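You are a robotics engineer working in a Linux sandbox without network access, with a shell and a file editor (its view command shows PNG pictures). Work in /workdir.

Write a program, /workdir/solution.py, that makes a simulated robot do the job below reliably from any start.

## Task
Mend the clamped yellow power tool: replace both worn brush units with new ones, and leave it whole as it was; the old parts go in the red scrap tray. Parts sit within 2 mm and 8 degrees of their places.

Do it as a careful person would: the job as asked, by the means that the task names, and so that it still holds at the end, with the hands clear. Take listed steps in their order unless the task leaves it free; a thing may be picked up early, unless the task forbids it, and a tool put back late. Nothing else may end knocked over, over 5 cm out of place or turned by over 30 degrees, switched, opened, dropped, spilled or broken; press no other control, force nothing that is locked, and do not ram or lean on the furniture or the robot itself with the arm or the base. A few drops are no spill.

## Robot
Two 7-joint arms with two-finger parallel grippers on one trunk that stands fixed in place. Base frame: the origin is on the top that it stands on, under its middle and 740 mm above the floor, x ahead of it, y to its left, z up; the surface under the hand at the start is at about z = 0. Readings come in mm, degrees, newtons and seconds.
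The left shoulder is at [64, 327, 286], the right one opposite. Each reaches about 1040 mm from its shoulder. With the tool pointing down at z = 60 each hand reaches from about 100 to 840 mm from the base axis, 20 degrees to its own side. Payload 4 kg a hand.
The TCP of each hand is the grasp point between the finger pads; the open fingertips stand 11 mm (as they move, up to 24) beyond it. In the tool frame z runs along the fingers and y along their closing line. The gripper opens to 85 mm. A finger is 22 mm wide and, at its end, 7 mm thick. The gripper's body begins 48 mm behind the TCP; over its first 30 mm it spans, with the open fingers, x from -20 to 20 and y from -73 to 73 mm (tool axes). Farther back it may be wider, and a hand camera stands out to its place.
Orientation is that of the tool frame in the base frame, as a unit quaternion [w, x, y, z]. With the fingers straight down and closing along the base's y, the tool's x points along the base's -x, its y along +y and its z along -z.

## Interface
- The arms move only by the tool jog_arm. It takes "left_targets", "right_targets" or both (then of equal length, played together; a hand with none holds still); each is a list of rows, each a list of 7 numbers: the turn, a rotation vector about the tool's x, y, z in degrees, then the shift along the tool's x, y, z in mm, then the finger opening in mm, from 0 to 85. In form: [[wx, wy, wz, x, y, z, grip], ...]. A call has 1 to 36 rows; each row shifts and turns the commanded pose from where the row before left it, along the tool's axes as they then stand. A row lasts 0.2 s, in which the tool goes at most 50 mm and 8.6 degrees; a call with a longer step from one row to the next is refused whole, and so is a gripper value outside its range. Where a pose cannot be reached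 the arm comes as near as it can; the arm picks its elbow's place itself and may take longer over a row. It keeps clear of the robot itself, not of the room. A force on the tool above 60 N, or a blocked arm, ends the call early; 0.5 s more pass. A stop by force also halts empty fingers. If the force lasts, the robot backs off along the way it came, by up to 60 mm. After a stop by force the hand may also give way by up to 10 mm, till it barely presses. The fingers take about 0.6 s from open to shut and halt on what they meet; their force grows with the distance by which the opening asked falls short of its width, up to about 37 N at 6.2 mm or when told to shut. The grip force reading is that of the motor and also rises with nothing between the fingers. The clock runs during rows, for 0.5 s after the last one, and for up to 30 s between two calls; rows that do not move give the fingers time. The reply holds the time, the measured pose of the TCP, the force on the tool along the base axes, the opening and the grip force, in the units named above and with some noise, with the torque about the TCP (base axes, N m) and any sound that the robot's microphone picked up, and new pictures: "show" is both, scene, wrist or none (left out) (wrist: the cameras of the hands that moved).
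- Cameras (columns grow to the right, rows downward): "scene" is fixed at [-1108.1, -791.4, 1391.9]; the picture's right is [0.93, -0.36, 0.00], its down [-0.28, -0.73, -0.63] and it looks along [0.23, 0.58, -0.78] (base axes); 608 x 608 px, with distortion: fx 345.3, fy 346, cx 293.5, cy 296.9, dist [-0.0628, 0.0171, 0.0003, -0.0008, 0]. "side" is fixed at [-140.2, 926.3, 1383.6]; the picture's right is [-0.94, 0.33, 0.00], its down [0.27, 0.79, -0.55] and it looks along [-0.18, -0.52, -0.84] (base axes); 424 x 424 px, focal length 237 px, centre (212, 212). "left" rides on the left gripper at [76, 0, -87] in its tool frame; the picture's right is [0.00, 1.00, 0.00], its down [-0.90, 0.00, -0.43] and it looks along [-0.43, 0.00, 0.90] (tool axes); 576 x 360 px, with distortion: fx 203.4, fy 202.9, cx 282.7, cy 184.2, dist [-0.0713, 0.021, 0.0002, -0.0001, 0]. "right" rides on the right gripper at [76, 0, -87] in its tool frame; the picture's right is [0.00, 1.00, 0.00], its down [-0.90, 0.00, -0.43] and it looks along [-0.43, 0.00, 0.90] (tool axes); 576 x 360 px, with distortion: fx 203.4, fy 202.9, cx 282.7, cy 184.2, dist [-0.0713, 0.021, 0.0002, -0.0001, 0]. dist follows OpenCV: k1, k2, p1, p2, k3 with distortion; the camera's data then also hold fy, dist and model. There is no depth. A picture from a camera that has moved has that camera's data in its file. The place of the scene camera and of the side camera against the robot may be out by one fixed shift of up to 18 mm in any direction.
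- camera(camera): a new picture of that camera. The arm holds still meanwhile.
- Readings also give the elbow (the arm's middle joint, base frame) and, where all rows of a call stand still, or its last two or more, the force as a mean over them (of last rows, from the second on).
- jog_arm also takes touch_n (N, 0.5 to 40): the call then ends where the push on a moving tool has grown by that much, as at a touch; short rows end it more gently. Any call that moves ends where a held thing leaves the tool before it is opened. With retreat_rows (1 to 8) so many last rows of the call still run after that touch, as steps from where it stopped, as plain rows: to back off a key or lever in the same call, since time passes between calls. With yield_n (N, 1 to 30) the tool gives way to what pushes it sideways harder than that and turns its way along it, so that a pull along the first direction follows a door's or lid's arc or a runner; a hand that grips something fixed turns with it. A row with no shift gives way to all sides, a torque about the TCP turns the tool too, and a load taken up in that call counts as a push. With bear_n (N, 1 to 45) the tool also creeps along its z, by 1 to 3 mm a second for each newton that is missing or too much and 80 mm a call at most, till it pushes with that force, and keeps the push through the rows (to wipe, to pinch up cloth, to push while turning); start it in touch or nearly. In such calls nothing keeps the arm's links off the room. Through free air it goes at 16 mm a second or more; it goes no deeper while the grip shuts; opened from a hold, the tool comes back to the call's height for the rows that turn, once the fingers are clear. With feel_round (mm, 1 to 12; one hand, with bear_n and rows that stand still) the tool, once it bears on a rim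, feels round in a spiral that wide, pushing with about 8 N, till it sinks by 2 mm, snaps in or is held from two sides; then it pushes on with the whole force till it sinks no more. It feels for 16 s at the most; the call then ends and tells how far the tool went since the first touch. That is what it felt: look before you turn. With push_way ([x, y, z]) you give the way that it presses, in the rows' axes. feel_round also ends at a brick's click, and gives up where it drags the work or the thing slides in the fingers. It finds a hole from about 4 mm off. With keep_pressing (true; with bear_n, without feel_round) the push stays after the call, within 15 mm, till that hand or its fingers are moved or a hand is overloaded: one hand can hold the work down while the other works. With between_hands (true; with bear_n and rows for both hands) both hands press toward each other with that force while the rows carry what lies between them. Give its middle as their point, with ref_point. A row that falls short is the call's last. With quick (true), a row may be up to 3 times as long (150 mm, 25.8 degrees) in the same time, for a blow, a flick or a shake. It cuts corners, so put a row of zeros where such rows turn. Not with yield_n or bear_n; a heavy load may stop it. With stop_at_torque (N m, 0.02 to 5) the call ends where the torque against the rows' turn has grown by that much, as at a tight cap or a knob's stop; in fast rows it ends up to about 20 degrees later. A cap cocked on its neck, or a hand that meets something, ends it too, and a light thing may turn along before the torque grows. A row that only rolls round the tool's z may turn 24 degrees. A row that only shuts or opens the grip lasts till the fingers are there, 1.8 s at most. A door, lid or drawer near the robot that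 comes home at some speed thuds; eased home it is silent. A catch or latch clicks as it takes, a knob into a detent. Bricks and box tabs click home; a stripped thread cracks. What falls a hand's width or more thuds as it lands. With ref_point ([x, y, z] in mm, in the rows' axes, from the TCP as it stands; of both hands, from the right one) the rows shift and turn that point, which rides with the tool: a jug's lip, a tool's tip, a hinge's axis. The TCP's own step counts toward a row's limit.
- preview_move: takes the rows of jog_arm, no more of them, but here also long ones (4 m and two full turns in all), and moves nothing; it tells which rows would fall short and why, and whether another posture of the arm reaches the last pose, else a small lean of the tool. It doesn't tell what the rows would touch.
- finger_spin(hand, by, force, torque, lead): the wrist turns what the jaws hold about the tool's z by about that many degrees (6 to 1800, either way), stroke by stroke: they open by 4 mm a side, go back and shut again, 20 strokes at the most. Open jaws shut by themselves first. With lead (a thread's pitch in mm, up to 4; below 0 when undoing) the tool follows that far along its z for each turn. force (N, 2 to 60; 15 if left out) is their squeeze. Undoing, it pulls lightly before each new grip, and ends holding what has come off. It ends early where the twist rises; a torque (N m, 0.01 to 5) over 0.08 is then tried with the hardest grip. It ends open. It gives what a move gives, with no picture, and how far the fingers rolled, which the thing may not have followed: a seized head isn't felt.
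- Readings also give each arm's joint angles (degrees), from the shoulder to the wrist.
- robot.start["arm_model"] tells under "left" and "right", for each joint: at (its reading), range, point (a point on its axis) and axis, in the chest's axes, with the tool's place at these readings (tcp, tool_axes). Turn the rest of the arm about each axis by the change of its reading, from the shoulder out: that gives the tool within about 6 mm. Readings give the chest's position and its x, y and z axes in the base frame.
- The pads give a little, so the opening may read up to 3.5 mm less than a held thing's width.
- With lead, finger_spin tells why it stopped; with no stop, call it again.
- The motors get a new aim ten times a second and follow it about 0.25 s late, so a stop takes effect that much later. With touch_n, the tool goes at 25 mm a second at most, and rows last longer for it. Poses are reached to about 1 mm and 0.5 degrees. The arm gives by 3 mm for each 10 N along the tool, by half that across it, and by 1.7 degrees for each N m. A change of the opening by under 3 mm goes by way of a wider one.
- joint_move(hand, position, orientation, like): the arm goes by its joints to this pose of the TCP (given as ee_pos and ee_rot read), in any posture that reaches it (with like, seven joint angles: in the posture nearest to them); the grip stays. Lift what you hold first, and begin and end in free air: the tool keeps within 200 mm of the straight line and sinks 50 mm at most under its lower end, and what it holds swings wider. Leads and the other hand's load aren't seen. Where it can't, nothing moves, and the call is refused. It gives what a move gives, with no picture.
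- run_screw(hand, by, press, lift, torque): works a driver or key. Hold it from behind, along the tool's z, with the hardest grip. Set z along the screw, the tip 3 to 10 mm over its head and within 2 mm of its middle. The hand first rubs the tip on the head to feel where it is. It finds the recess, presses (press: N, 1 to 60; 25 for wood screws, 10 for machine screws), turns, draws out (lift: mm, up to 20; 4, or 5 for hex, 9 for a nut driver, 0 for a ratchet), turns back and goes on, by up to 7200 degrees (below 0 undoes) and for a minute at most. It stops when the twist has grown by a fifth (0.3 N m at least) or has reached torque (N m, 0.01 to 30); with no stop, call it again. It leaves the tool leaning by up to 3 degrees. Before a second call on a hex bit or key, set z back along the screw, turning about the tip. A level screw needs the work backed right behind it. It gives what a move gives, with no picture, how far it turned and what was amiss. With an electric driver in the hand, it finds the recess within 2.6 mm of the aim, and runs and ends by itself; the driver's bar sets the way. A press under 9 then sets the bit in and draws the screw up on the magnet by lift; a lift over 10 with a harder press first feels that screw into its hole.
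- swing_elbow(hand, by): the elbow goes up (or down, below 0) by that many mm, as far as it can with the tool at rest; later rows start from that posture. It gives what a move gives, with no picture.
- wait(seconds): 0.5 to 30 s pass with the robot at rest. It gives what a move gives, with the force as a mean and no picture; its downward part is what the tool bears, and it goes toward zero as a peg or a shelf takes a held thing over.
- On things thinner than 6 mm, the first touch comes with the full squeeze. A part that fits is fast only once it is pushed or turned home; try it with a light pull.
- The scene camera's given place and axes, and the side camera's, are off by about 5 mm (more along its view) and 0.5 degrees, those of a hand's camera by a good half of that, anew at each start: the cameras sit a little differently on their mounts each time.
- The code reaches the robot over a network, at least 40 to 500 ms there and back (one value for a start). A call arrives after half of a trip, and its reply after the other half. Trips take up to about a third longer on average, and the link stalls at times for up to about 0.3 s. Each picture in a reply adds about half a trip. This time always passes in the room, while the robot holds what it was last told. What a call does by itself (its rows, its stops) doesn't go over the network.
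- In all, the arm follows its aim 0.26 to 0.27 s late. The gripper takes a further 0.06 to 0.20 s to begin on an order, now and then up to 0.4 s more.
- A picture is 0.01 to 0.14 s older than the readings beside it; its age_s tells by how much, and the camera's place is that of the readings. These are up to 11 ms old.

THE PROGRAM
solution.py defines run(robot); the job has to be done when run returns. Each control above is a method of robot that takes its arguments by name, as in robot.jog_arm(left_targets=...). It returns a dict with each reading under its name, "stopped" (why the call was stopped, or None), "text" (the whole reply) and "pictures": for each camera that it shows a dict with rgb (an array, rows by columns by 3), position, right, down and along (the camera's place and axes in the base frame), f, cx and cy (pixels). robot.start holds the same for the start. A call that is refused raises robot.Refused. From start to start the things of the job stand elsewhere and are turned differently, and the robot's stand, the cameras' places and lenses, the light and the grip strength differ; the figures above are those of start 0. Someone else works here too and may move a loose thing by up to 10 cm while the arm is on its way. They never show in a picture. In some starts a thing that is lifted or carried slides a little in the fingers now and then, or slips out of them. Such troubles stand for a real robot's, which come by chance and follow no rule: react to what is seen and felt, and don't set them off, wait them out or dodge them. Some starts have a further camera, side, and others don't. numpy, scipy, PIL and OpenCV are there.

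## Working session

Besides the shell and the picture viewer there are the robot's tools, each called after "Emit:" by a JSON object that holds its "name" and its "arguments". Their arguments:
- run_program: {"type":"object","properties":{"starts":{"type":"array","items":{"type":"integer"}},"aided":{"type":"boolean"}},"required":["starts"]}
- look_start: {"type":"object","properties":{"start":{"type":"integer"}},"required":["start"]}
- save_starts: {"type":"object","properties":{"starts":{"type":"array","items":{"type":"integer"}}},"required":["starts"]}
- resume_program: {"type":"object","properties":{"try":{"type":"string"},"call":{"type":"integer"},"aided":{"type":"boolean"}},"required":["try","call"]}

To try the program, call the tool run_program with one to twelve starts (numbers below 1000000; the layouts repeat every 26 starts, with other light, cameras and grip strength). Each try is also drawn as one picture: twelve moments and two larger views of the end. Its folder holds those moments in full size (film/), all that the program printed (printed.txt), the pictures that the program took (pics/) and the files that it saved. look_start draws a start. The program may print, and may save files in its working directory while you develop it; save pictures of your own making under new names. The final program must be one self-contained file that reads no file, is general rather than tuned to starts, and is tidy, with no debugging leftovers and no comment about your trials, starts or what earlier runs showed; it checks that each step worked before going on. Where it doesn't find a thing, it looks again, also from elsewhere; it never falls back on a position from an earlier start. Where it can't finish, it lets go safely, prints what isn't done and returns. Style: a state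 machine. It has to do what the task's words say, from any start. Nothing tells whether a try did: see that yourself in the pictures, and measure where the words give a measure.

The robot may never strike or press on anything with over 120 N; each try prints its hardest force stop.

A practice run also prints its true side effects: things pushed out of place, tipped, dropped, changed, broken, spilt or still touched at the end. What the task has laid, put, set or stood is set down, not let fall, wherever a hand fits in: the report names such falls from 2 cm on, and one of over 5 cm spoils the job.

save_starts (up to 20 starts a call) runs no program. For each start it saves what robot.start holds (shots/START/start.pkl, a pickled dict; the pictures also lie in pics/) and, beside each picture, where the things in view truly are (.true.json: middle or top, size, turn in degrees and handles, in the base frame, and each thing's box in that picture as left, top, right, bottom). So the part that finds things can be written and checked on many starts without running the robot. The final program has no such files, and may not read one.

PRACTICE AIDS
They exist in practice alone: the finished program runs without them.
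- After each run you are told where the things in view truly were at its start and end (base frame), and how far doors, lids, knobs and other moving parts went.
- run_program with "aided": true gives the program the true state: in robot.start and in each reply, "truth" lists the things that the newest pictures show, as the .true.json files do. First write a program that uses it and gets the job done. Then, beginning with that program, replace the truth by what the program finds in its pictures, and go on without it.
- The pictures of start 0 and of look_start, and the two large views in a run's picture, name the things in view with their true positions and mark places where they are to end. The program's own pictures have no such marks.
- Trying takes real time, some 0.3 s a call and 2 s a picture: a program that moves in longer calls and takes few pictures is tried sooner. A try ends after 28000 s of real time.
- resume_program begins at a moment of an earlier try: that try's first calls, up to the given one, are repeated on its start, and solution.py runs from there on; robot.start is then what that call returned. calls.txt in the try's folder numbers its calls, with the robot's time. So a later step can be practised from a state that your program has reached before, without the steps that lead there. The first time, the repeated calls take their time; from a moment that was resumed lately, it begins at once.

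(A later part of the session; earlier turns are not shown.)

Emit:
{"name": "run_program", "arguments": {"starts": [21,2,14,20,0,4,5,7,8,9,10,11], "aided": true}}

```text
start 21: the program ran to its end; ended at 560 s after 276 calls; force stops 0; side effects: none; picture: runs/023_start21/film.png
truly, at the start (base frame, mm): tail cover middle [151.0, 5.0, 68.0], turned -90.0 degrees; scrap tray top [31.0, -210.0, 4.0], turned -93.0 degrees; grinder leaflet middle [447.0, 124.0, 133.0], turned -90.0 degrees; loose mains plug middle [427.0, -160.0, 12.0], turned -90.0 degrees; black mains lead middle [377.0, -194.0, 8.0]; stator middle [208.0, 645.0, 33.0], turned -90.0 degrees
truly, at the end (base frame, mm): tail cover middle [151.0, 5.0, 68.0], turned -90.0 degrees; worn brush unit middle [48.0, -216.0, 17.0], turned -92.0 degrees; worn brush unit middle [19.0, -215.0, 17.0], turned 92.0 degrees; scrap tray top [31.0, -210.0, 4.0], turned -93.0 degrees; grinder leaflet middle [447.0, 124.0, 133.0], turned -90.0 degrees; black mains lead middle [377.0, -194.0, 8.0]; loose mains plug middle [427.0, -160.0, 12.0], turned -90.0 degrees; stator middle [208.0, 645.0, 33.0], turned -90.0 degrees; spares tray middle [13.0, 209.0, 4.0], turned -104.0 degrees; red scrap tray middle [31.0, -210.0, 11.0], turned -93.0 degrees
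seat_unit: the new unit did not go into its pocket
Done: both brush units are new, the worn ones are in the scrap tray and the cover is shut.

start 2: the program ran to its end; ended at 423 s after 241 calls; force stops 0; side effects: none; picture: runs/023_start2/film.png
truly, at the start (base frame, mm): tail cover middle [151.0, 5.0, 68.0], turned -90.0 degrees; scrap tray top [31.0, -210.0, 4.0], turned -93.0 degrees; grinder leaflet middle [343.0, 188.0, 133.0], turned -87.0 degrees; loose mains plug middle [427.0, -160.0, 12.0], turned -90.0 degrees; black mains lead middle [377.0, -194.0, 8.0]; stator middle [208.0, 645.0, 33.0], turned -90.0 degrees
truly, at the end (base frame, mm): tail cover middle [151.0, 5.0, 68.0], turned -90.0 degrees; worn brush unit middle [51.0, -213.0, 17.0], turned -93.0 degrees; worn brush unit middle [21.0, -214.0, 17.0], turned 90.0 degrees; scrap tray top [31.0, -210.0, 4.0], turned -93.0 degrees; grinder leaflet middle [343.0, 188.0, 133.0], turned -87.0 degrees; black mains lead middle [377.0, -194.0, 8.0]; loose mains plug middle [427.0, -160.0, 12.0], turned -90.0 degrees; stator middle [208.0, 645.0, 33.0], turned -90.0 degrees; spares tray middle [3.0, 206.0, 4.0], turned -80.0 degrees; red scrap tray middle [31.0, -210.0, 11.0], turned -93.0 degrees
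Done: both brush units are new, the worn ones are in the scrap tray and the cover is shut.

start 14: the program ran to its end; ended at 501 s after 244 calls; force stops 0; side effects: none; picture: runs/023_start14/film.png
truly, at the start (base frame, mm): tail cover middle [151.0, 5.0, 68.0], turned -90.0 degrees; scrap tray top [31.0, -210.0, 4.0], turned -93.0 degrees; grinder leaflet middle [468.0, 214.0, 133.0], turned -95.0 degrees; loose mains plug middle [427.0, -160.0, 12.0], turned -90.0 degrees; black mains lead middle [377.0, -194.0, 8.0]
truly, at the end (base frame, mm): tail cover middle [151.0, 5.0, 68.0], turned -90.0 degrees; worn brush unit middle [55.0, -213.0, 17.0], turned -93.0 degrees; worn brush unit middle [24.0, -212.0, 17.0], turned 90.0 degrees; scrap tray top [31.0, -210.0, 4.0], turned -93.0 degrees; grinder leaflet middle [468.0, 214.0, 133.0], turned -95.0 degrees; black mains lead middle [377.0, -194.0, 8.0]; loose mains plug middle [427.0, -160.0, 12.0], turned -90.0 degrees; spares tray middle [12.0, 197.0, 4.0], turned -115.0 degrees; red scrap tray middle [31.0, -210.0, 11.0], turned -93.0 degrees
fetch_unit: the new brush unit is not where it was seen
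Done: both brush units are new, the worn ones are in the scrap tray and the cover is shut.

start 20: the program ran to its end; ended at 377 s after 238 calls; force stops 0; side effects: none; picture: runs/023_start20/film.png
truly, at the start (base frame, mm): tail cover middle [151.0, 5.0, 68.0], turned -90.0 degrees; scrap tray top [31.0, -210.0, 4.0], turned -93.0 degrees; grinder leaflet middle [354.0, 187.0, 133.0], turned -77.0 degrees; loose mains plug middle [427.0, -160.0, 12.0], turned -90.0 degrees; black mains lead middle [377.0, -194.0, 8.0]
truly, at the end (base frame, mm): tail cover middle [151.0, 5.0, 68.0], turned -90.0 degrees; worn brush unit middle [50.0, -214.0, 17.0], turned -92.0 degrees; worn brush unit middle [21.0, -217.0, 17.0], turned 88.0 degrees; scrap tray top [31.0, -210.0, 4.0], turned -93.0 degrees; grinder leaflet middle [354.0, 187.0, 133.0], turned -77.0 degrees; black mains lead middle [377.0, -194.0, 8.0]; loose mains plug middle [427.0, -160.0, 12.0], turned -90.0 degrees; spares tray middle [-1.0, 162.0, 4.0], turned -83.0 degrees; red scrap tray middle [31.0, -210.0, 11.0], turned -93.0 degrees
Done: both brush units are new, the worn ones are in the scrap tray and the cover is shut.

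start 0: the program ran to its end; ended at 410 s after 232 calls; force stops 0; side effects: none; picture: runs/023_start0/film.png
truly, at the start (base frame, mm): tail cover middle [151.0, 5.0, 68.0], turned -90.0 degrees; scrap tray top [31.0, -210.0, 4.0], turned -93.0 degrees; grinder leaflet middle [421.0, 223.0, 133.0], turned -103.0 degrees; loose mains plug middle [427.0, -160.0, 12.0], turned -90.0 degrees; black mains lead middle [377.0, -194.0, 8.0]
truly, at the end (base frame, mm): tail cover middle [151.0, 5.0, 68.0], turned -90.0 degrees; worn brush unit middle [52.0, -217.0, 17.0], turned -92.0 degrees; worn brush unit middle [22.0, -218.0, 17.0], turned 82.0 degrees; scrap tray top [31.0, -210.0, 4.0], turned -93.0 degrees; grinder leaflet middle [421.0, 223.0, 133.0], turned -103.0 degrees; spares tray middle [29.0, 147.0, 4.0], turned -76.0 degrees; black mains lead middle [377.0, -194.0, 8.0]; loose mains plug middle [427.0, -160.0, 12.0], turned -90.0 degrees; red scrap tray middle [31.0, -210.0, 11.0], turned -93.0 degrees
Done: both brush units are new, the worn ones are in the scrap tray and the cover is shut.

start 4: the program ran to its end; ended at 376 s after 234 calls; force stops 0; side effects: none; picture: runs/023_start4/film.png
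truly, at the start (base frame, mm): tail cover middle [151.0, 5.0, 68.0], turned -90.0 degrees; scrap tray top [31.0, -210.0, 4.0], turned -93.0 degrees; grinder leaflet middle [425.0, 165.0, 133.0], turned -102.0 degrees; loose mains plug middle [427.0, -160.0, 12.0], turned -90.0 degrees; black mains lead middle [377.0, -194.0, 8.0]
truly, at the end (base frame, mm): tail cover middle [151.0, 5.0, 68.0], turned -90.0 degrees; worn brush unit middle [52.0, -214.0, 17.0], turned -81.0 degrees; worn brush unit middle [29.0, -215.0, 11.0], turned 91.0 degrees; scrap tray top [31.0, -210.0, 4.0], turned -93.0 degrees; grinder leaflet middle [425.0, 165.0, 133.0], turned -102.0 degrees; spares tray middle [10.0, 127.0, 4.0], turned -75.0 degrees; black mains lead middle [377.0, -194.0, 8.0]; loose mains plug middle [427.0, -160.0, 12.0], turned -90.0 degrees; red scrap tray middle [31.0, -210.0, 11.0], turned -93.0 degrees
Done: both brush units are new, the worn ones are in the scrap tray and the cover is shut.

start 5: the program ran to its end; ended at 534 s after 335 calls; force stops 0; side effects: none; picture: runs/023_start5/film.png
truly, at the start (base frame, mm): tail cover middle [151.0, 5.0, 68.0], turned -90.0 degrees; scrap tray top [31.0, -210.0, 4.0], turned -93.0 degrees; grinder leaflet middle [398.0, 238.0, 133.0], turned -96.0 degrees; loose mains plug middle [427.0, -160.0, 12.0], turned -90.0 degrees; black mains lead middle [377.0, -194.0, 8.0]; stator middle [208.0, 645.0, 33.0], turned -90.0 degrees
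truly, at the end (base frame, mm): tail cover middle [151.0, 5.0, 68.0], turned -90.0 degrees; worn brush unit middle [50.0, -215.0, 17.0], turned -93.0 degrees; worn brush unit middle [18.0, -216.0, 17.0], turned 86.0 degrees; scrap tray top [31.0, -210.0, 4.0], turned -93.0 degrees; grinder leaflet middle [398.0, 238.0, 133.0], turned -96.0 degrees; black mains lead middle [377.0, -194.0, 8.0]; loose mains plug middle [427.0, -160.0, 12.0], turned -90.0 degrees; spares tray middle [8.0, 199.0, 4.0], turned -79.0 degrees; red scrap tray middle [31.0, -210.0, 11.0], turned -93.0 degrees; stator middle [208.0, 645.0, 33.0], turned -90.0 degrees
fetch_cover: the tail cover is not where it was seen
fetch_cover: the place is out of reach
fetch_cover: the place is out of reach
fetch_cover: the place is out of reach
Done: both brush units are new, the worn ones are in the scrap tray and the cover is shut.

start 7: the program ran to its end; ended at 383 s after 235 calls; force stops 0; side effects: none; picture: runs/023_start7/film.png
truly, at the start (base frame, mm): tail cover middle [151.0, 5.0, 68.0], turned -90.0 degrees; scrap tray top [31.0, -210.0, 4.0], turned -93.0 degrees; grinder leaflet middle [401.0, 116.0, 133.0], turned -71.0 degrees; loose mains plug middle [427.0, -160.0, 12.0], turned -90.0 degrees; black mains lead middle [377.0, -194.0, 8.0]
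truly, at the end (base frame, mm): tail cover middle [151.0, 5.0, 68.0], turned -90.0 degrees; worn brush unit middle [53.0, -215.0, 17.0], turned -93.0 degrees; worn brush unit middle [21.0, -218.0, 17.0], turned 81.0 degrees; scrap tray top [31.0, -210.0, 4.0], turned -93.0 degrees; grinder leaflet middle [401.0, 116.0, 133.0], turned -71.0 degrees; spares tray middle [6.0, 142.0, 4.0], turned -96.0 degrees; black mains lead middle [377.0, -194.0, 8.0]; loose mains plug middle [427.0, -160.0, 12.0], turned -90.0 degrees; red scrap tray middle [31.0, -210.0, 11.0], turned -93.0 degrees
Done: both brush units are new, the worn ones are in the scrap tray and the cover is shut.

start 8: the program ran to its end; ended at 389 s after 233 calls; force stops 0; side effects: none; picture: runs/023_start8/film.png
truly, at the start (base frame, mm): tail cover middle [151.0, 5.0, 68.0], turned -90.0 degrees; scrap tray top [31.0, -210.0, 4.0], turned -93.0 degrees; motor leaflet middle [435.0, 830.0, 133.0], turned -90.0 degrees; grinder leaflet middle [434.0, 112.0, 133.0], turned -81.0 degrees; stator middle [208.0, 645.0, 33.0], turned -90.0 degrees; loose mains plug middle [427.0, -160.0, 12.0], turned -90.0 degrees; black mains lead middle [377.0, -194.0, 8.0]
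truly, at the end (base frame, mm): tail cover middle [151.0, 5.0, 68.0], turned -90.0 degrees; worn brush unit middle [51.0, -219.0, 17.0], turned -92.0 degrees; worn brush unit middle [20.0, -216.0, 17.0], turned 86.0 degrees; scrap tray top [31.0, -210.0, 4.0], turned -93.0 degrees; grinder leaflet middle [434.0, 112.0, 133.0], turned -81.0 degrees; motor leaflet middle [435.0, 830.0, 133.0], turned -90.0 degrees; stator middle [208.0, 645.0, 33.0], turned -90.0 degrees; black mains lead middle [377.0, -194.0, 8.0]; loose mains plug middle [427.0, -160.0, 12.0], turned -90.0 degrees; spares tray middle [12.0, 196.0, 4.0], turned -59.0 degrees; red scrap tray middle [31.0, -210.0, 11.0], turned -93.0 degrees
Done: both brush units are new, the worn ones are in the scrap tray and the cover is shut.

start 9: the program ran to its end; ended at 475 s after 234 calls; force stops 0; side effects: none; picture: runs/023_start9/film.png
truly, at the start (base frame, mm): tail cover middle [151.0, 5.0, 68.0], turned -90.0 degrees; scrap tray top [31.0, -210.0, 4.0], turned -93.0 degrees; grinder leaflet middle [452.0, 107.0, 133.0], turned -97.0 degrees; motor leaflet middle [435.0, 830.0, 133.0], turned -90.0 degrees; loose mains plug middle [427.0, -160.0, 12.0], turned -90.0 degrees; black mains lead middle [377.0, -194.0, 8.0]; stator middle [208.0, 645.0, 33.0], turned -90.0 degrees
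truly, at the end (base frame, mm): tail cover middle [151.0, 5.0, 68.0], turned -90.0 degrees; worn brush unit middle [55.0, -215.0, 17.0], turned -91.0 degrees; worn brush unit middle [32.0, -214.0, 11.0], turned 85.0 degrees; scrap tray top [31.0, -210.0, 4.0], turned -93.0 degrees; grinder leaflet middle [452.0, 107.0, 133.0], turned -97.0 degrees; motor leaflet middle [435.0, 830.0, 133.0], turned -90.0 degrees; stator middle [208.0, 645.0, 33.0], turned -90.0 degrees; black mains lead middle [377.0, -194.0, 8.0]; loose mains plug middle [427.0, -160.0, 12.0], turned -90.0 degrees; spares tray middle [9.0, 158.0, 4.0], turned -105.0 degrees; red scrap tray middle [31.0, -210.0, 11.0], turned -93.0 degrees
Done: both brush units are new, the worn ones are in the scrap tray and the cover is shut.

start 10: the program ran to its end; ended at 359 s after 237 calls; force stops 0; side effects: none; picture: runs/023_start10/film.png
truly, at the start (base frame, mm): tail cover middle [151.0, 5.0, 68.0], turned -90.0 degrees; scrap tray top [31.0, -210.0, 4.0], turned -93.0 degrees; grinder leaflet middle [448.0, 230.0, 133.0], turned -96.0 degrees; loose mains plug middle [427.0, -160.0, 12.0], turned -90.0 degrees; black mains lead middle [377.0, -194.0, 8.0]; stator middle [208.0, 645.0, 33.0], turned -90.0 degrees; motor leaflet middle [435.0, 830.0, 133.0], turned -90.0 degrees; fan cowl middle [96.0, 525.0, 21.0], turned -90.0 degrees
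truly, at the end (base frame, mm): tail cover middle [151.0, 5.0, 68.0], turned -90.0 degrees; worn brush unit middle [50.0, -215.0, 17.0], turned -92.0 degrees; worn brush unit middle [17.0, -216.0, 17.0], turned 90.0 degrees; scrap tray top [31.0, -210.0, 4.0], turned -93.0 degrees; grinder leaflet middle [448.0, 230.0, 133.0], turned -96.0 degrees; stator middle [208.0, 645.0, 33.0], turned -90.0 degrees; black mains lead middle [377.0, -194.0, 8.0]; loose mains plug middle [427.0, -160.0, 12.0], turned -90.0 degrees; motor leaflet middle [435.0, 830.0, 133.0], turned -90.0 degrees; spares tray middle [5.0, 198.0, 4.0], turned -109.0 degrees; red scrap tray middle [31.0, -210.0, 11.0], turned -93.0 degrees; fan cowl middle [96.0, 525.0, 21.0], turned -90.0 degrees
Done: both brush units are new, the worn ones are in the scrap tray and the cover is shut.

start 11: the program ran to its end; ended at 377 s after 233 calls; force stops 0; side effects: none; picture: runs/023_start11/film.png
truly, at the start (base frame, mm): tail cover middle [151.0, 5.0, 68.0], turned -90.0 degrees; scrap tray top [31.0, -210.0, 4.0], turned -93.0 degrees; grinder leaflet middle [353.0, 226.0, 133.0], turned -84.0 degrees; loose mains plug middle [427.0, -160.0, 12.0], turned -90.0 degrees; black mains lead middle [377.0, -194.0, 8.0]
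truly, at the end (base frame, mm): tail cover middle [151.0, 5.0, 68.0], turned -90.0 degrees; worn brush unit middle [29.0, -216.0, 11.0], turned -94.0 degrees; worn brush unit middle [57.0, -217.0, 17.0], turned 88.0 degrees; scrap tray top [31.0, -210.0, 4.0], turned -93.0 degrees; grinder leaflet middle [353.0, 226.0, 133.0], turned -84.0 degrees; black mains lead middle [377.0, -194.0, 8.0]; spares tray middle [25.0, 173.0, 4.0], turned -80.0 degrees; loose mains plug middle [427.0, -160.0, 12.0], turned -90.0 degrees; red scrap tray middle [31.0, -210.0, 11.0], turned -93.0 degrees
Done: both brush units are new, the worn ones are in the scrap tray and the cover is shut.
```

```bash
cd /workdir; f=runs/023_start21/log.txt; n=$(grep -n "^== seat_unit" $f | sed -n 2p | cut -d: -f1); sed -n "$((n-12)),+75p" $f | cut -c1-230
```

```text
   #168 t320 n7  [ 22.9 225.   97.1] yaw 164.9 z[ 0.04  0.16 -0.99] f [0.8, -0.4, -0.2] open 31.9 0.0  
   #169 t323 n9 {'touch_n': 8} [ 23.1 224.5  60.6] yaw 164.9 z[ 0.04  0.16 -0.99] f [-1.0, 0.4, 0.3] open 31.9 0.1  
   look 23 | new  [19.0, 230.0, 17.0] y-100.0 t0 | tail [318.0, -327.0, 12.0] y-90.0 t0 | red  [31.0, -210.0, 11.0] y-93.0 t0
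      match new brush unit 0.69 [ 22.3 229.4  24.5] yaw 170.0 z[0. 0. 1.]
      fit 2v [ 20.2 229.4  28.4] yaw 169.3 z[0. 0. 1.] q 0.76 moved [2.1 0.3 3.9]
   #171 t327 n3  [ 22.4 225.8  64.1] yaw 169.2 z[ 0.03  0.17 -0.98] f [0.7, 0.0, -0.4] open 31.9 0.1  
   #172 t329 n6 {'touch_n': 4} [ 21.6 224.5  44.3] yaw 169.2 z[ 0.03  0.17 -0.98] f [-0.2, -0.4, 0.1] open 31.9 0.1  
   look 24 | new  [19.0, 230.0, 17.0] y-100.0 t0 | tail [318.0, -327.0, 12.0] y-90.0 t0 | red  [31.0, -210.0, 11.0] y-93.0 t0
      fit 1v [ 20.2 229.   28.4] yaw 168.3 z[0. 0. 1.] q 0.70 moved [-0.1  0.4  0. ]
   #174 t332 n3  [ 21.9 224.6  45.4] yaw 169.2 z[ 0.03  0.17 -0.98] f [-0.3, 0.5, 1.6] open 16.5 39.4  
   #175 t333 n2  [ 21.9 224.7  45.4] yaw 169.2 z[ 0.03  0.17 -0.98] f [0.1, -0.6, 3.1] open 16.5 38.8  
   #176 t335 n5  [ 22.1 225.4  58.9] yaw 169.2 z[ 0.03  0.17 -0.98] f [0.9, -0.3, -0.4] open 16.5 38.8  
== seat_unit cover=parked ['new', 'empty'] scrapped=2 real 431 tail[[318,-324]] worn[[12,-209]] scra[[35,-210]]
      previews refused 1 right hand would fall short: row 1 (row 1: the arm would meet the other arm; short by 4.0 mm and 0.0 degrees; another posture of the arm reaches the last pose)
   #179 t338 n6  [ 22.5 224.8 109.1] yaw 169.2 z[ 0.03  0.17 -0.98] f [0.4, -0.6, -0.5] open 16.5 38.8  
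   #180 t345 n26  [130.6  17.6 145.5] yaw 0.3 z[ 0. -0. -1.] f [0.0, 0.2, 0.2] open 16.5 38.6  
   #181 t346 n4  [130.1  17.4 130.5] yaw -0.1 z[ 0. -0. -1.] f [-0.4, -0.3, -0.2] open 16.5 38.6  
   #182 t348 n4 {'touch_n': 8} [130.7  17.2 119.4] yaw -0.2 z[ 0. -0. -1.] f [-1.5, 0.1, -0.8] open 16.5 39.1  
   look 25 | new  [168.0, 17.0, 59.0] y-90.0 t0 | new  [135.0, 18.0, 91.0] y90.0 t5 | tail [318.0, -327.0, 12.0] y-90.0 t0 | worn [48.0, -216.0, 17.0] y-92.0 t0 | worn [19.0, -215.0, 17.0] y92.0 t0 | red  [31.0, -210.0, 11.0] y-93
      fit 1v [133.   17.2 102.6] yaw -0.2 z[-0.  0.  1.] q 0.55 moved [ 0.   0.  -0.5]
   #184 t351 n5  [130.9  17.8 103.1] yaw -0.1 z[-0.01  0.   -1.  ] f [-0.8, -0.5, -0.1] open 16.5 38.9  
   #185 t353 n10 {'touch_n': 6} [129.7  17.6  98.6] yaw -0.1 z[-0.01  0.   -1.  ] f [-0.7, -0.6, 0.6] open 16.5 38.3 stopped in row 6 (right hand): the force 
   #186 t355 n2  [131.1  17.6 100. ] yaw -0.1 z[-0.  0. -1.] f [-0.2, -0.1, -0.2] open 16.5 38.4  
   #187 t372 n4 {'bear_n': 10, 'feel_round': 4} [125.2  16.5  95.8] yaw 1.7 z[-0. -0. -1.] f [3.8, -2.0, 9.7] open 15.9 38.6  
   #188 t374 n5  [123.4  15.5 107. ] yaw 1.8 z[-0.01 -0.   -1.  ] f [0.1, 0.2, 0.0] open 15.9 38.3  
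== set_aside cover=parked ['new', 'empty'] scrapped=2 real 477 tail[[318,-324]] worn[[12,-209]] scra[[35,-210]]
   #190 t377 n6  [123.5  15.6 145.5] yaw 1.7 z[-0.01 -0.   -1.  ] f [-0.3, -0.5, 0.1] open 15.9 38.2  
   #191 t382 n19  [ 386.4 -420.1  144.7] yaw -0.2 z[ 0.  0. -1.] f [-0.9, -0.8, -0.5] open 15.9 38.4  
   #192 t384 n4  [ 386.6 -419.1  129.3] yaw -0.2 z[ 0.  0. -1.] f [0.8, -0.5, -0.3] open 15.9 38.0  
   #193 t388 n15 {'touch_n': 8} [ 386.  -419.    62.7] yaw -0.2 z[ 0.  0. -1.] f [0.7, -0.3, -0.6] open 15.9 38.4  
   #194 t391 n12 {'touch_n': 3} [ 386.5 -419.6   40.4] yaw -0.2 z[ 0.  0. -1.] f [-0.2, -0.2, 1.1] open 15.9 38.4 stopped in row 10 (right hand): the forc 
   #195 t392 n3  [ 386.5 -419.6   40.3] yaw -0.2 z[ 0.  0. -1.] f [0.5, -0.1, -0.3] open 32.9 0.1  
   #196 t395 n6  [ 387.  -419.3   71.1] yaw -0.2 z[ 0.  0. -1.] f [-0.1, 0.2, -0.3] open 32.9 0.1  
== fetch_unit cover=parked ['new', 'empty'] scrapped=2 real 498 tail[[318,-324]] new [[390,-420]] worn[[12,-209]] scra[[35,-210]]
   #198 t398 n6  [ 387.1 -419.2  109.4] yaw -0.2 z[ 0.  0. -1.] f [-0.7, 0.0, 0.7] open 32.9 0.1  
   #199 t404 n27  [ 425.3 -419.3  110.3] yaw -179.5 z[-0. -0. -1.] f [-0.3, 0.6, -0.3] open 32.9 0.0  
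   #200 t406 n5 {'touch_n': 8} [ 425.6 -419.8   94.2] yaw 179.9 z[-0.01 -0.   -1.  ] f [0.6, 0.6, 1.0] open 32.9 0.1  
   look 26 | new  [388.0, -419.0, 13.0] y90.0 t0 | tail [318.0, -327.0, 12.0] y-90.0 t0
      match new brush unit 0.77 [ 386.1 -419.1   24.5] yaw 0.0 z[0. 0. 1.]
      previews refused 1 right hand would fall short: row 10, 11, 12, 13, 14, 15, 16, 17, 18, 19 (row 10: joint 6, 7 at its end (1 is at the shoulder); short by 1.0 mm and 9.0 degrees; 
   #204 t412 n4  [ 425.8 -420.1  109.5] yaw 180.0 z[-0. -0. -1.] f [-0.3, -0.2, 0.1] open 32.9 0.0  
   #205 t413 n3  [ 425.7 -420.   109.3] yaw 179.9 z[-0. -0. -1.] f [-0.6, 0.0, 0.7] open 32.9 0.0  
   #206 t420 n27  [ 383.5 -419.   109.8] yaw -0.0 z[-0. -0. -1.] f [-0.6, 0.6, -0.3] open 32.9 0.0  
   #207 t423 n12 {'touch_n': 8} [ 383.4 -418.    60.3] yaw -0.0 z[-0. -0. -1.] f [-0.3, -0.5, -0.1] open 32.9 0.1  
   look 27 | new  [388.0, -419.0, 13.0] y90.0 t0 | tail [318.0, -327.0, 12.0] y-90.0 t0
      match new brush unit 0.71 [ 386.1 -419.1   24.5] yaw 0.0 z[0. 0. 1.]
      fit 2v [ 385.5 -419.4   24.6] yaw 0.6 z[0. 0. 1.] q 0.75 moved [-0.6 -0.3  0.1]
   #209 t426 n1  [ 383.1 -417.8   60.3] yaw 0.6 z[-0.01 -0.   -1.  ] f [-0.5, -0.1, 0.2] open 32.9 0.1  
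   #210 t429 n6 {'touch_n': 4} [ 383.2 -419.3   40.7] yaw 0.5 z[-0.    0.01 -1.  ] f [0.3, 0.2, -0.9] open 32.9 0.0  
   look 28 | new  [388.0, -419.0, 13.0] y90.0 t0 | tail [318.0, -327.0, 12.0] y-90.0 t0
      fit 1v [ 385.5 -419.1   24.6] yaw 0.1 z[0. 0. 1.] q 0.80 moved [-0.   0.3  0. ]
   #212 t431 n3  [ 383.2 -419.2   40.9] yaw 0.5 z[-0.    0.01 -1.  ] f [0.2, 0.5, -0.3] open 16.0 39.0  
   #213 t433 n2  [ 383.3 -419.2   40.9] yaw 0.5 z[-0.    0.01 -1.  ] f [0.4, 0.2, 0.1] open 16.0 38.3  
   #214 t435 n5  [ 383.8 -419.9   54.7] yaw 0.6 z[-0.    0.01 -1.  ] f [-0.9, -0.3, -0.7] open 16.0 38.6  
== seat_unit cover=parked ['new', 'empty'] scrapped=2 real 536 tail[[318,-324]] worn[[12,-209]] scra[[35,-210]]
   #216 t438 n7  [ 383.9 -419.3  146.2] yaw 0.6 z[ 0.    0.01 -1.  ] f [0.1, 0.0, 0.5] open 16.0 39.0  
   #217 t442 n19  [128.7  15.5 144.9] yaw 0.1 z[ 0.  0. -1.] f [0.3, 0.1, 0.1] open 16.0 38.3  
   #218 t444 n4  [129.4  16.  130.2] yaw 0.1 z[-0. -0. -1.] f [0.5, -0.1, -0.6] open 16.0 38.9  
   #219 t446 n4 {'touch_n': 8} [130.3  15.8 119.9] yaw 0.1 z[-0. -0. -1.] f [0.0, -0.1, 2.0] open 16.0 38.8  
   look 29 | new  [168.0, 17.0, 59.0] y-90.0 t0 | new  [135.0, 16.0, 92.0] y90.0 t0 | tail [318.0, -327.0, 12.0] y-90.0 t0 | worn [48.0, -216.0, 17.0] y-92.0 t0 | worn [19.0, -215.0, 17.0] y92.0 t0 | red  [31.0, -210.0, 11.0] y-93
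      fit 1v [132.5  15.8 103.8] yaw 0.1 z[0. 0. 1.] q 0.67 moved [ 0.  0. -0.]
   #221 t449 n5  [129.3  16.4 101.5] yaw 0.1 z[-0. -0. -1.] f [0.1, -0.3, -1.5] open 16.0 38.5  
   #222 t452 n10 {'touch_n': 6} [129.5  16.6  87. ] yaw 0.1 z[-0. -0. -1.] f [-0.3, 0.9, 0.1] open 16.0 39.0 stopped in row 10 (right hand): the forc 
   #223 t454 n6 {'touch_n': 10} [129.5  16.6  87. ] yaw 0.1 z[-0. -0. -1.] f [-0.1, 0.4, -0.8] open 16.0 39.0 stopped in row 6 (right hand): the force 
   #224 t456 n3  [129.5  16.6  87. ] yaw 0.1 z[-0. -0. -1.] f [-0.8, 0.2, 0.3] open 27.8 0.0  
   #225 t458 n4  [129.6  16.8 102.8] yaw 0.1 z[-0. -0. -1.] f [0.5, 0.0, 1.0] open 27.8 0.0  
== press_unit cover=parked ['new', 'loose'] scrapped=2 real 558 tail[[318,-324]] worn[[12,-209]] scra[[35,-210]]
   #227 t460 n5  [129.8  16.7 126.7] yaw 0.1 z[-0. -0. -1.] f [0.7, 0.4, -0.7] open 27.8 0.1  
   #228 t462 n3  [129.8  16.6 126.4] yaw 0.1 z[-0. -0. -1.] f [0.0, 0.2, 0.3] open 0.0 34.2  
   #229 t465 n6 {'touch_n': 8} [129.9  17.1 105.5] yaw -0.5 z[ 0.  0. -1.] f [0.9, -0.5, -1.0] open 0.0 34.9  
   #230 t468 n11 {'touch_n': 12} [130.3  16.8  94.6] yaw -0.5 z[ 0.  0. -1.] f [-0.6, -0.1, 0.4] open 0.0 34.7 stopped in row 11 (right hand): the forc 
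   #231 t470 n4  [129.9  18.  107.1] yaw -0.5 z[ 0.  0. -1.] f [0.4, -0.3, 0.1] open 0.0 34.0  
      proud -0.88
== check_pockets cover=parked ['new', 'new'] scrapped=2 real 567 tail[[318,-324]] worn[[12,-209]] scra[[35,-210]]
   #233 t473 n6  [130.   17.7 150.8] yaw 0.1 z[ 0.  0. -1.] f [0.7, -0.2, -0.2] open 0.0 34.4  
   #234 t477 n16  [151.5 -28.9 150.8] yaw 90.0 z[ 0. -0. -1.] f [-0.1, -0.1, 0.3] open 0.0 34.4  
```

```bash
cd /workdir; f=runs/023_start5/log.txt; n=$(grep -n "^== fetch_cover" $f | sed -n 1p | cut -d: -f1); sed -n "$n,+100p" $f | sed 's/| worn[^|]*//g; s/| red[^|]*//' | cut -c1-260
```

```text
== fetch_cover cover=parked ['new', 'new'] scrapped=2 real 431 tail[[318,-324]] worn[[13,-210]] scra[[30,-210]]
   #199 t335 n16  [ 354.3 -322.9  150.1] yaw 180.0 z[ 0.  0. -1.] f [0.8, -0.2, 0.1] open 0.0 18.4  
   #200 t336 n5  [ 353.9 -323.4  130.8] yaw 180.0 z[ 0.  0. -1.] f [-0.8, 0.2, 0.1] open 0.0 18.9  
   #201 t339 n9 {'touch_n': 8} [ 354.1 -323.6   94.6] yaw 180.0 z[ 0.  0. -1.] f [1.0, -0.1, -0.7] open 0.0 18.7  
   look 27 | tail [316.0, -324.0, 12.0] y-180.0 t0 
      match tail cover 0.93 [ 314.6 -324.    26.3] yaw 0.0 z[0. 0. 1.]
      previews refused 1 right hand would fall short: row 10, 11, 12, 13, 14, 15, 16, 17, 18, 19 (row 10: joint 6, 7 at its end (1 is at the shoulder); short by 1.0 mm and 5.0 degrees; 
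   #205 t342 n4  [ 354.6 -323.6  109.3] yaw 180.0 z[ 0.  0. -1.] f [0.8, 0.3, -0.4] open 0.0 19.4  
   #206 t344 n3  [ 354.4 -323.4  109.5] yaw 180.0 z[-0. -0. -1.] f [-0.7, -0.4, -0.1] open 85.3 0.0  
   #207 t350 n27  [ 315.2 -323.5  109.7] yaw 0.1 z[-0. -0. -1.] f [-0.5, 0.0, 0.1] open 85.3 0.0  
   #208 t353 n10 {'touch_n': 8} [ 314.8 -324.2   67. ] yaw 0.2 z[-0. -0. -1.] f [-0.9, 0.8, 0.0] open 85.3 0.1  
   look 28 | tail [231.0, -340.0, 12.0] y179.0 t0 
      match tail cover 
== fetch_cover cover=parked ['new', 'new'] scrapped=2 real 457 tail[[315,-324]] worn[[13,-210]] scra[[30,-210]]
   #211 t355 n6  [ 314.8 -324.2  110.3] yaw 0.1 z[-0. -0. -1.] f [0.1, -0.3, -0.2] open 85.3 0.1  
   #212 t362 n27  [ 349.5 -323.9  109.8] yaw 180.0 z[ 0.  0. -1.] f [-0.6, -0.1, -0.5] open 85.3 0.1  
   #213 t363 n5 {'touch_n': 8} [ 350.5 -323.7   94.5] yaw 180.0 z[ 0.  0. -1.] f [0.8, 0.5, 0.3] open 85.3 0.0  
   look 29 | tail [231.0, -340.0, 12.0] y179.0 t0 
      match tail cover 
      scan tail cover 
   #216 t367 n7  [ 350.4 -324.1  169.9] yaw 180.0 z[ 0.  0. -1.] f [-0.2, -0.1, 0.1] open 85.3 0.1  
   look 30 | tail [231.0, -340.0, 12.0] y179.0 t0 
      match tail cover 
      scan tail cover 
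      previews refused 2 right hand would fall short: row 16, 17, 18, 19 (row 16: joint 6, 7 at its end (1 is at the shoulder); short by 18.0 mm and 9.0 degrees; another posture of the 
   #221 t371 n6  [ 350.1 -323.5  214.7] yaw 180.0 z[ 0.  0. -1.] f [-0.6, 0.5, -0.1] open 85.3 0.1  
   #222 t377 n28  [115.   -9.6 214.3] yaw 1.3 z[-0.26  0.17 -0.95] f [0.3, -0.5, -1.3] open 85.3 0.0  
   look 31 | new  [168.0, 17.0, 59.0] y-90.0 t0 | new  [134.0, 17.0, 59.0] y91.0 t0 | tail [231.0, -340.0, 12.0] y179.0 t0 
   #225 t380 n7  [115.   74.6 214.9] yaw 0.0 z[-0.26  0.   -0.97] f [0.1, 0.1, -0.3] open 85.3 0.0  
   look 32 | new  [168.0, 17.0, 59.0] y-90.0 t0 | new  [134.0, 17.0, 59.0] y91.0 t0 | tail [231.0, -340.0, 12.0] y179.0 t0 
      scan tail cover 
      scan tail cover 
      previews refused 12 right hand would fall short: row 6, 7, 8, 9, 10, 11, 18, 19 (row 6: the arm would meet the robot's body; short by 6.0 mm and 11.0 degrees; another posture of th
   #240 t388 n8  [114.6  75.1 329.8] yaw -0.1 z[-0.26 -0.   -0.97] f [-0.1, 0.3, -0.2] open 85.3 0.1  
   #241 t394 n27  [420.2 -58.9 329.3] yaw -179.9 z[-0.01 -0.   -1.  ] f [0.9, 1.1, 0.3] open 85.3 0.1  
   look 33 | tail [231.0, -340.0, 12.0] y179.0 t0
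      scan tail cover 0.54 [ 253. -335.]
   #244 t399 n13  [ 249.3 -290.3  329.8] yaw -179.9 z[-0.  0. -1.] f [-0.1, 0.6, 0.0] open 85.3 0.0  
   look 34 | new  [168.0, 17.0, 59.0] y-90.0 t0 | new  [134.0, 17.0, 59.0] y91.0 t0 | tail [231.0, -340.0, 12.0] y179.0 t0 
   #247 t402 n7  [ 249.4 -370.   330.1] yaw -179.9 z[-0.  0. -1.] f [-0.4, -0.7, -0.2] open 85.3 0.1  
   look 35 | new  [168.0, 17.0, 59.0] y-90.0 t0 | new  [134.0, 17.0, 59.0] y91.0 t0 | tail [231.0, -340.0, 12.0] y179.0 t0 
      scan tail cover 0.86 [ 231. -339.]
      scan tail cover 0.85 [ 234. -341.]
   #250 t408 n7  [ 299.  -339.1  330.2] yaw 180.0 z[-0.37 -0.   -0.93] f [0.6, -0.7, 0.4] open 85.3 0.2  
   #251 t410 n10  [ 298.9 -339.   129.9] yaw 180.0 z[-0.37 -0.   -0.93] f [-1.3, -0.6, -0.2] open 85.3 0.1  
   #252 t414 n13 {'touch_n': 8} [ 298.3 -340.1   75.2] yaw 180.0 z[-0.37 -0.   -0.93] f [0.0, -0.1, 0.6] open 85.3 0.2  
   look 36 | tail [231.0, -340.0, 12.0] y179.0 t0 
      match tail cover 0.92 [ 231.1 -339.3   26.3] yaw 0.0 z[0. 0. 1.]
== retreat cover=parked ['new', 'new'] scrapped=2 real 539 tail[[231,-339]] worn[[13,-210]] scra[[30,-210]]
      previews refused 6 right hand would fall short: row 7, 8, 9, 10, 11, 12, 13, 14, 15, 16, 17 (row 7: joint 4 at its end (1 is at the shoulder); short by 3.0 mm and 8.0 degrees; ano
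   #261 t419 n12  [ 298.5 -339.5  330.4] yaw -179.9 z[-0.37 -0.   -0.93] f [0.9, 0.4, -0.4] open 85.3 0.0  
   #262 t422 n7  [ 249.8 -368.9  329.7] yaw -180.0 z[ 0. -0. -1.] f [0.3, 0.2, 0.5] open 85.3 0.1  
== fetch_cover cover=parked ['new', 'new'] scrapped=2 real 544 tail[[231,-339]] worn[[13,-210]] scra[[30,-210]]
   #264 t425 n7  [ 298.9 -339.3  330. ] yaw 179.9 z[-0.38 -0.   -0.93] f [0.6, 0.2, 0.0] open 85.3 0.0  
   #265 t428 n10  [ 299.2 -339.6  130.5] yaw 180.0 z[-0.37 -0.   -0.93] f [-0.2, 0.2, -0.3] open 85.3 0.0  
   #266 t431 n13 {'touch_n': 8} [ 298.5 -339.1   76. ] yaw 180.0 z[-0.37 -0.   -0.93] f [0.0, 0.0, 0.1] open 85.3 0.1  
   look 37 | tail [231.0, -340.0, 12.0] y179.0 t0 
      match tail cover 0.92 [ 231.1 -339.3   26.3] yaw 0.0 z[0. 0. 1.]
== retreat cover=parked ['new', 'new'] scrapped=2 real 559 tail[[231,-339]] worn[[13,-210]] scra[[30,-210]]
      previews refused 6 right hand would fall short: row 7, 8, 9, 10, 11, 12, 13, 14, 15, 16 (row 7: joint 4 at its end (1 is at the shoulder); short by 3.0 mm and 7.0 degrees; another
   #275 t437 n12  [ 298.7 -338.8  330.4] yaw 180.0 z[-0.37 -0.   -0.93] f [0.5, -1.0, -0.2] open 85.3 0.0  
   #276 t439 n7  [ 249.3 -290.3  330. ] yaw 179.9 z[-0.01  0.   -1.  ] f [0.4, -0.8, 1.0] open 85.3 0.1  
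== fetch_cover cover=parked ['new', 'new'] scrapped=2 real 564 tail[[231,-339]] worn[[13,-210]] scra[[30,-210]]
   #278 t442 n7  [ 298.7 -339.5  330.8] yaw 179.8 z[-0.37  0.   -0.93] f [-0.3, 0.3, 0.1] open 85.3 0.0  
   #279 t444 n10  [ 298.8 -339.4  129.8] yaw 179.9 z[-0.37  0.   -0.93] f [0.0, 1.0, 0.8] open 85.3 0.0  
   #280 t448 n13 {'touch_n': 8} [ 298.8 -339.6   75.8] yaw 179.9 z[-0.37  0.   -0.93] f [0.4, 0.4, -0.1] open 85.3 0.0  
   look 38 | tail [231.0, -340.0, 12.0] y179.0 t0 
      match tail cover 0.92 [ 231.1 -339.3   26.3] yaw 0.0 z[0. 0. 1.]
== retreat cover=parked ['new', 'new'] scrapped=2 real 577 tail[[231,-339]] worn[[13,-210]] scra[[30,-210]]
      previews refused 6 right hand would fall short: row 7, 8, 9, 10, 11, 12, 13, 14, 15, 16 (row 7: joint 4 at its end (1 is at the shoulder); short by 3.0 mm and 7.0 degrees; another
   #289 t453 n12  [ 298.6 -340.3  330.1] yaw 179.9 z[-0.37  0.   -0.93] f [0.6, 0.1, 0.3] open 85.3 0.1  
   #290 t456 n13  [419.  -59.6 329.8] yaw -179.9 z[-0.  0. -1.] f [0.7, -0.2, 0.3] open 85.3 0.0  
== fetch_cover cover=parked ['new', 'new'] scrapped=2 real 581 tail[[231,-339]] worn[[13,-210]] scra[[30,-210]]
   #292 t460 n13  [ 299.1 -339.8  329.9] yaw 179.9 z[-0.37  0.   -0.93] f [-0.4, -0.4, -0.4] open 85.3 0.0  
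   #293 t463 n10  [ 298.  -339.6  130. ] yaw 180.0 z[-0.38  0.   -0.93] f [-0.3, 0.0, -0.3] open 85.3 0.0  
   #294 t466 n13 {'touch_n': 8} [ 299.3 -339.5   75.1] yaw -180.0 z[-0.38  0.   -0.93] f [-0.5, 0.2, -0.4] open 85.3 0.1  
   look 39 | tail [231.0, -340.0, 12.0] y179.0 t0 
      match tail cover 0.92 [ 231.1 -339.3   26.3] yaw 0.0 z[0. 0. 1.]
      previews refused 4 right hand would fall short: row 10, 11, 12, 13, 14, 15, 16, 17, 18, 19 (row 10: joint 4 at its end (1 is at the shoulder); short by 6.0 mm and 14.0 degrees; no
   #301 t470 n6  [ 299.2 -339.1  110.1] yaw -179.9 z[-0.38  0.   -0.93] f [-0.3, -0.1, -0.6] open 85.3 0.0  
   #302 t476 n27  [ 231.8 -339.1  109.7] yaw -0.1 z[-0.2  -0.   -0.98] f [-0.8, -0.9, 0.0] open 85.3 0.2  
   #303 t479 n10 {'touch_n': 8} [ 231.  -339.5   66.7] yaw -0.1 z[-0.21 -0.   -0.98] f [0.4, -0.4, 0.7] open 85.3 0.0  
   look 40 | tail [231.0, -340.0, 12.0] y179.0 t0 
      match tail cover 0.81 [ 231.1 -339.3   26.3] yaw 0.0 z[0. 0. 1.]
      fit 2v [ 231.4 -339.5   25.9] yaw -1.3 z[0. 0. 1.] q 0.96 moved [ 0.3 -0.2 -0.4]
   #305 t481 n1  [ 231.2 -339.5   66.7] yaw -1.4 z[-0.21  0.   -0.98] f [-0.2, -0.2, 1.1] open 85.3 0.2  
   #306 t484 n13 {'touch_n': 4} [ 231.9 -339.5   20.9] yaw -1.4 z[-0.21  0.   -0.98] f [-0.4, -0.2, 0.3] open 85.3 0.1  
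   look 41 | tail [231.0, -340.0, 12.0] y179.0 t0 
      fit 1v [ 232.  -340.    25.9] yaw -1.3 z[0. 0. 1.] q 0.93 moved [ 0.7 -0.5  0. ]
   #308 t486 n3  [ 232.3 -339.4   21.4] yaw -1.4 z[-0.21  0.   -0.98] f [0.2, 0.0, 1.3] open 58.0 24.2  
   #309 t487 n2  [ 232.3 -339.4   21.4] yaw -1.4 z[-0.21  0.   -0.98] f [0.4, -0.1, 0.7] open 58.0 23.7  
   #310 t489 n5  [ 231.9 -338.4   34.5] yaw -1.4 z[-0.21  0.   -0.98] f [0.0, 0.0, -0.4] open 58.0 23.8  
== close_cover cover=astray ['new', 'new'] scrapped=2 real 613 worn[[13,-210]] scra[[30,-210]]
   #312 t492 n7  [ 232.3 -339.3  127.8] yaw -1.3 z[-0.21  0.   -0.98] f [-0.1, -0.4, 0.9] open 58.0 24.2  
   #313 t496 n16  [152.    2.5 128.8] yaw 89.9 z[-0.02 -0.2  -0.98] f [-0.7, -0.6, -0.3] open 58.0 24.4  
   #314 t497 n4 {'touch_n': 8} [152.1   2.5 118.9] yaw 89.9 z[-0.02 -0.2  -0.98] f [-0.2, -0.3, -0.3] open 58.0 24.0  
   look 42 | new  [168.0, 17.0, 59.0] y-90.0 t0 | new  [134.0, 17.0, 59.0] y91.0 t0 | tail [152.0, 1.0, 110.0] y-90.0 t1 
      fit 1v [152.5   3.6 124.6] yaw 89.6 z[ 0.03 -0.03  1.  ] q 0.89 moved [ 1.7 -0.3  0.7]
   #316 t499 n5  [151.8   3.5 103.4] yaw 90.3 z[-0.01 -0.21 -0.98] f [0.3, 0.9, -0.8] open 58.0 23.2  
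   #317 t502 n7 {'touch_n': 5} [151.5   4.9  85.5] yaw 90.3 z[-0.01 -0.21 -0.98] f [-0.1, -0.1, 0.0] open 58.0 23.6  
   #318 t505 n11 {'touch_n': 15} [151.2   6.   77.4] yaw 89.9 z[-0.   -0.22 -0.98] f [-0.6, 0.6, 0.7] open 58.0 24.0 stopped in row 11 (right hand): the forc heard: snap
```

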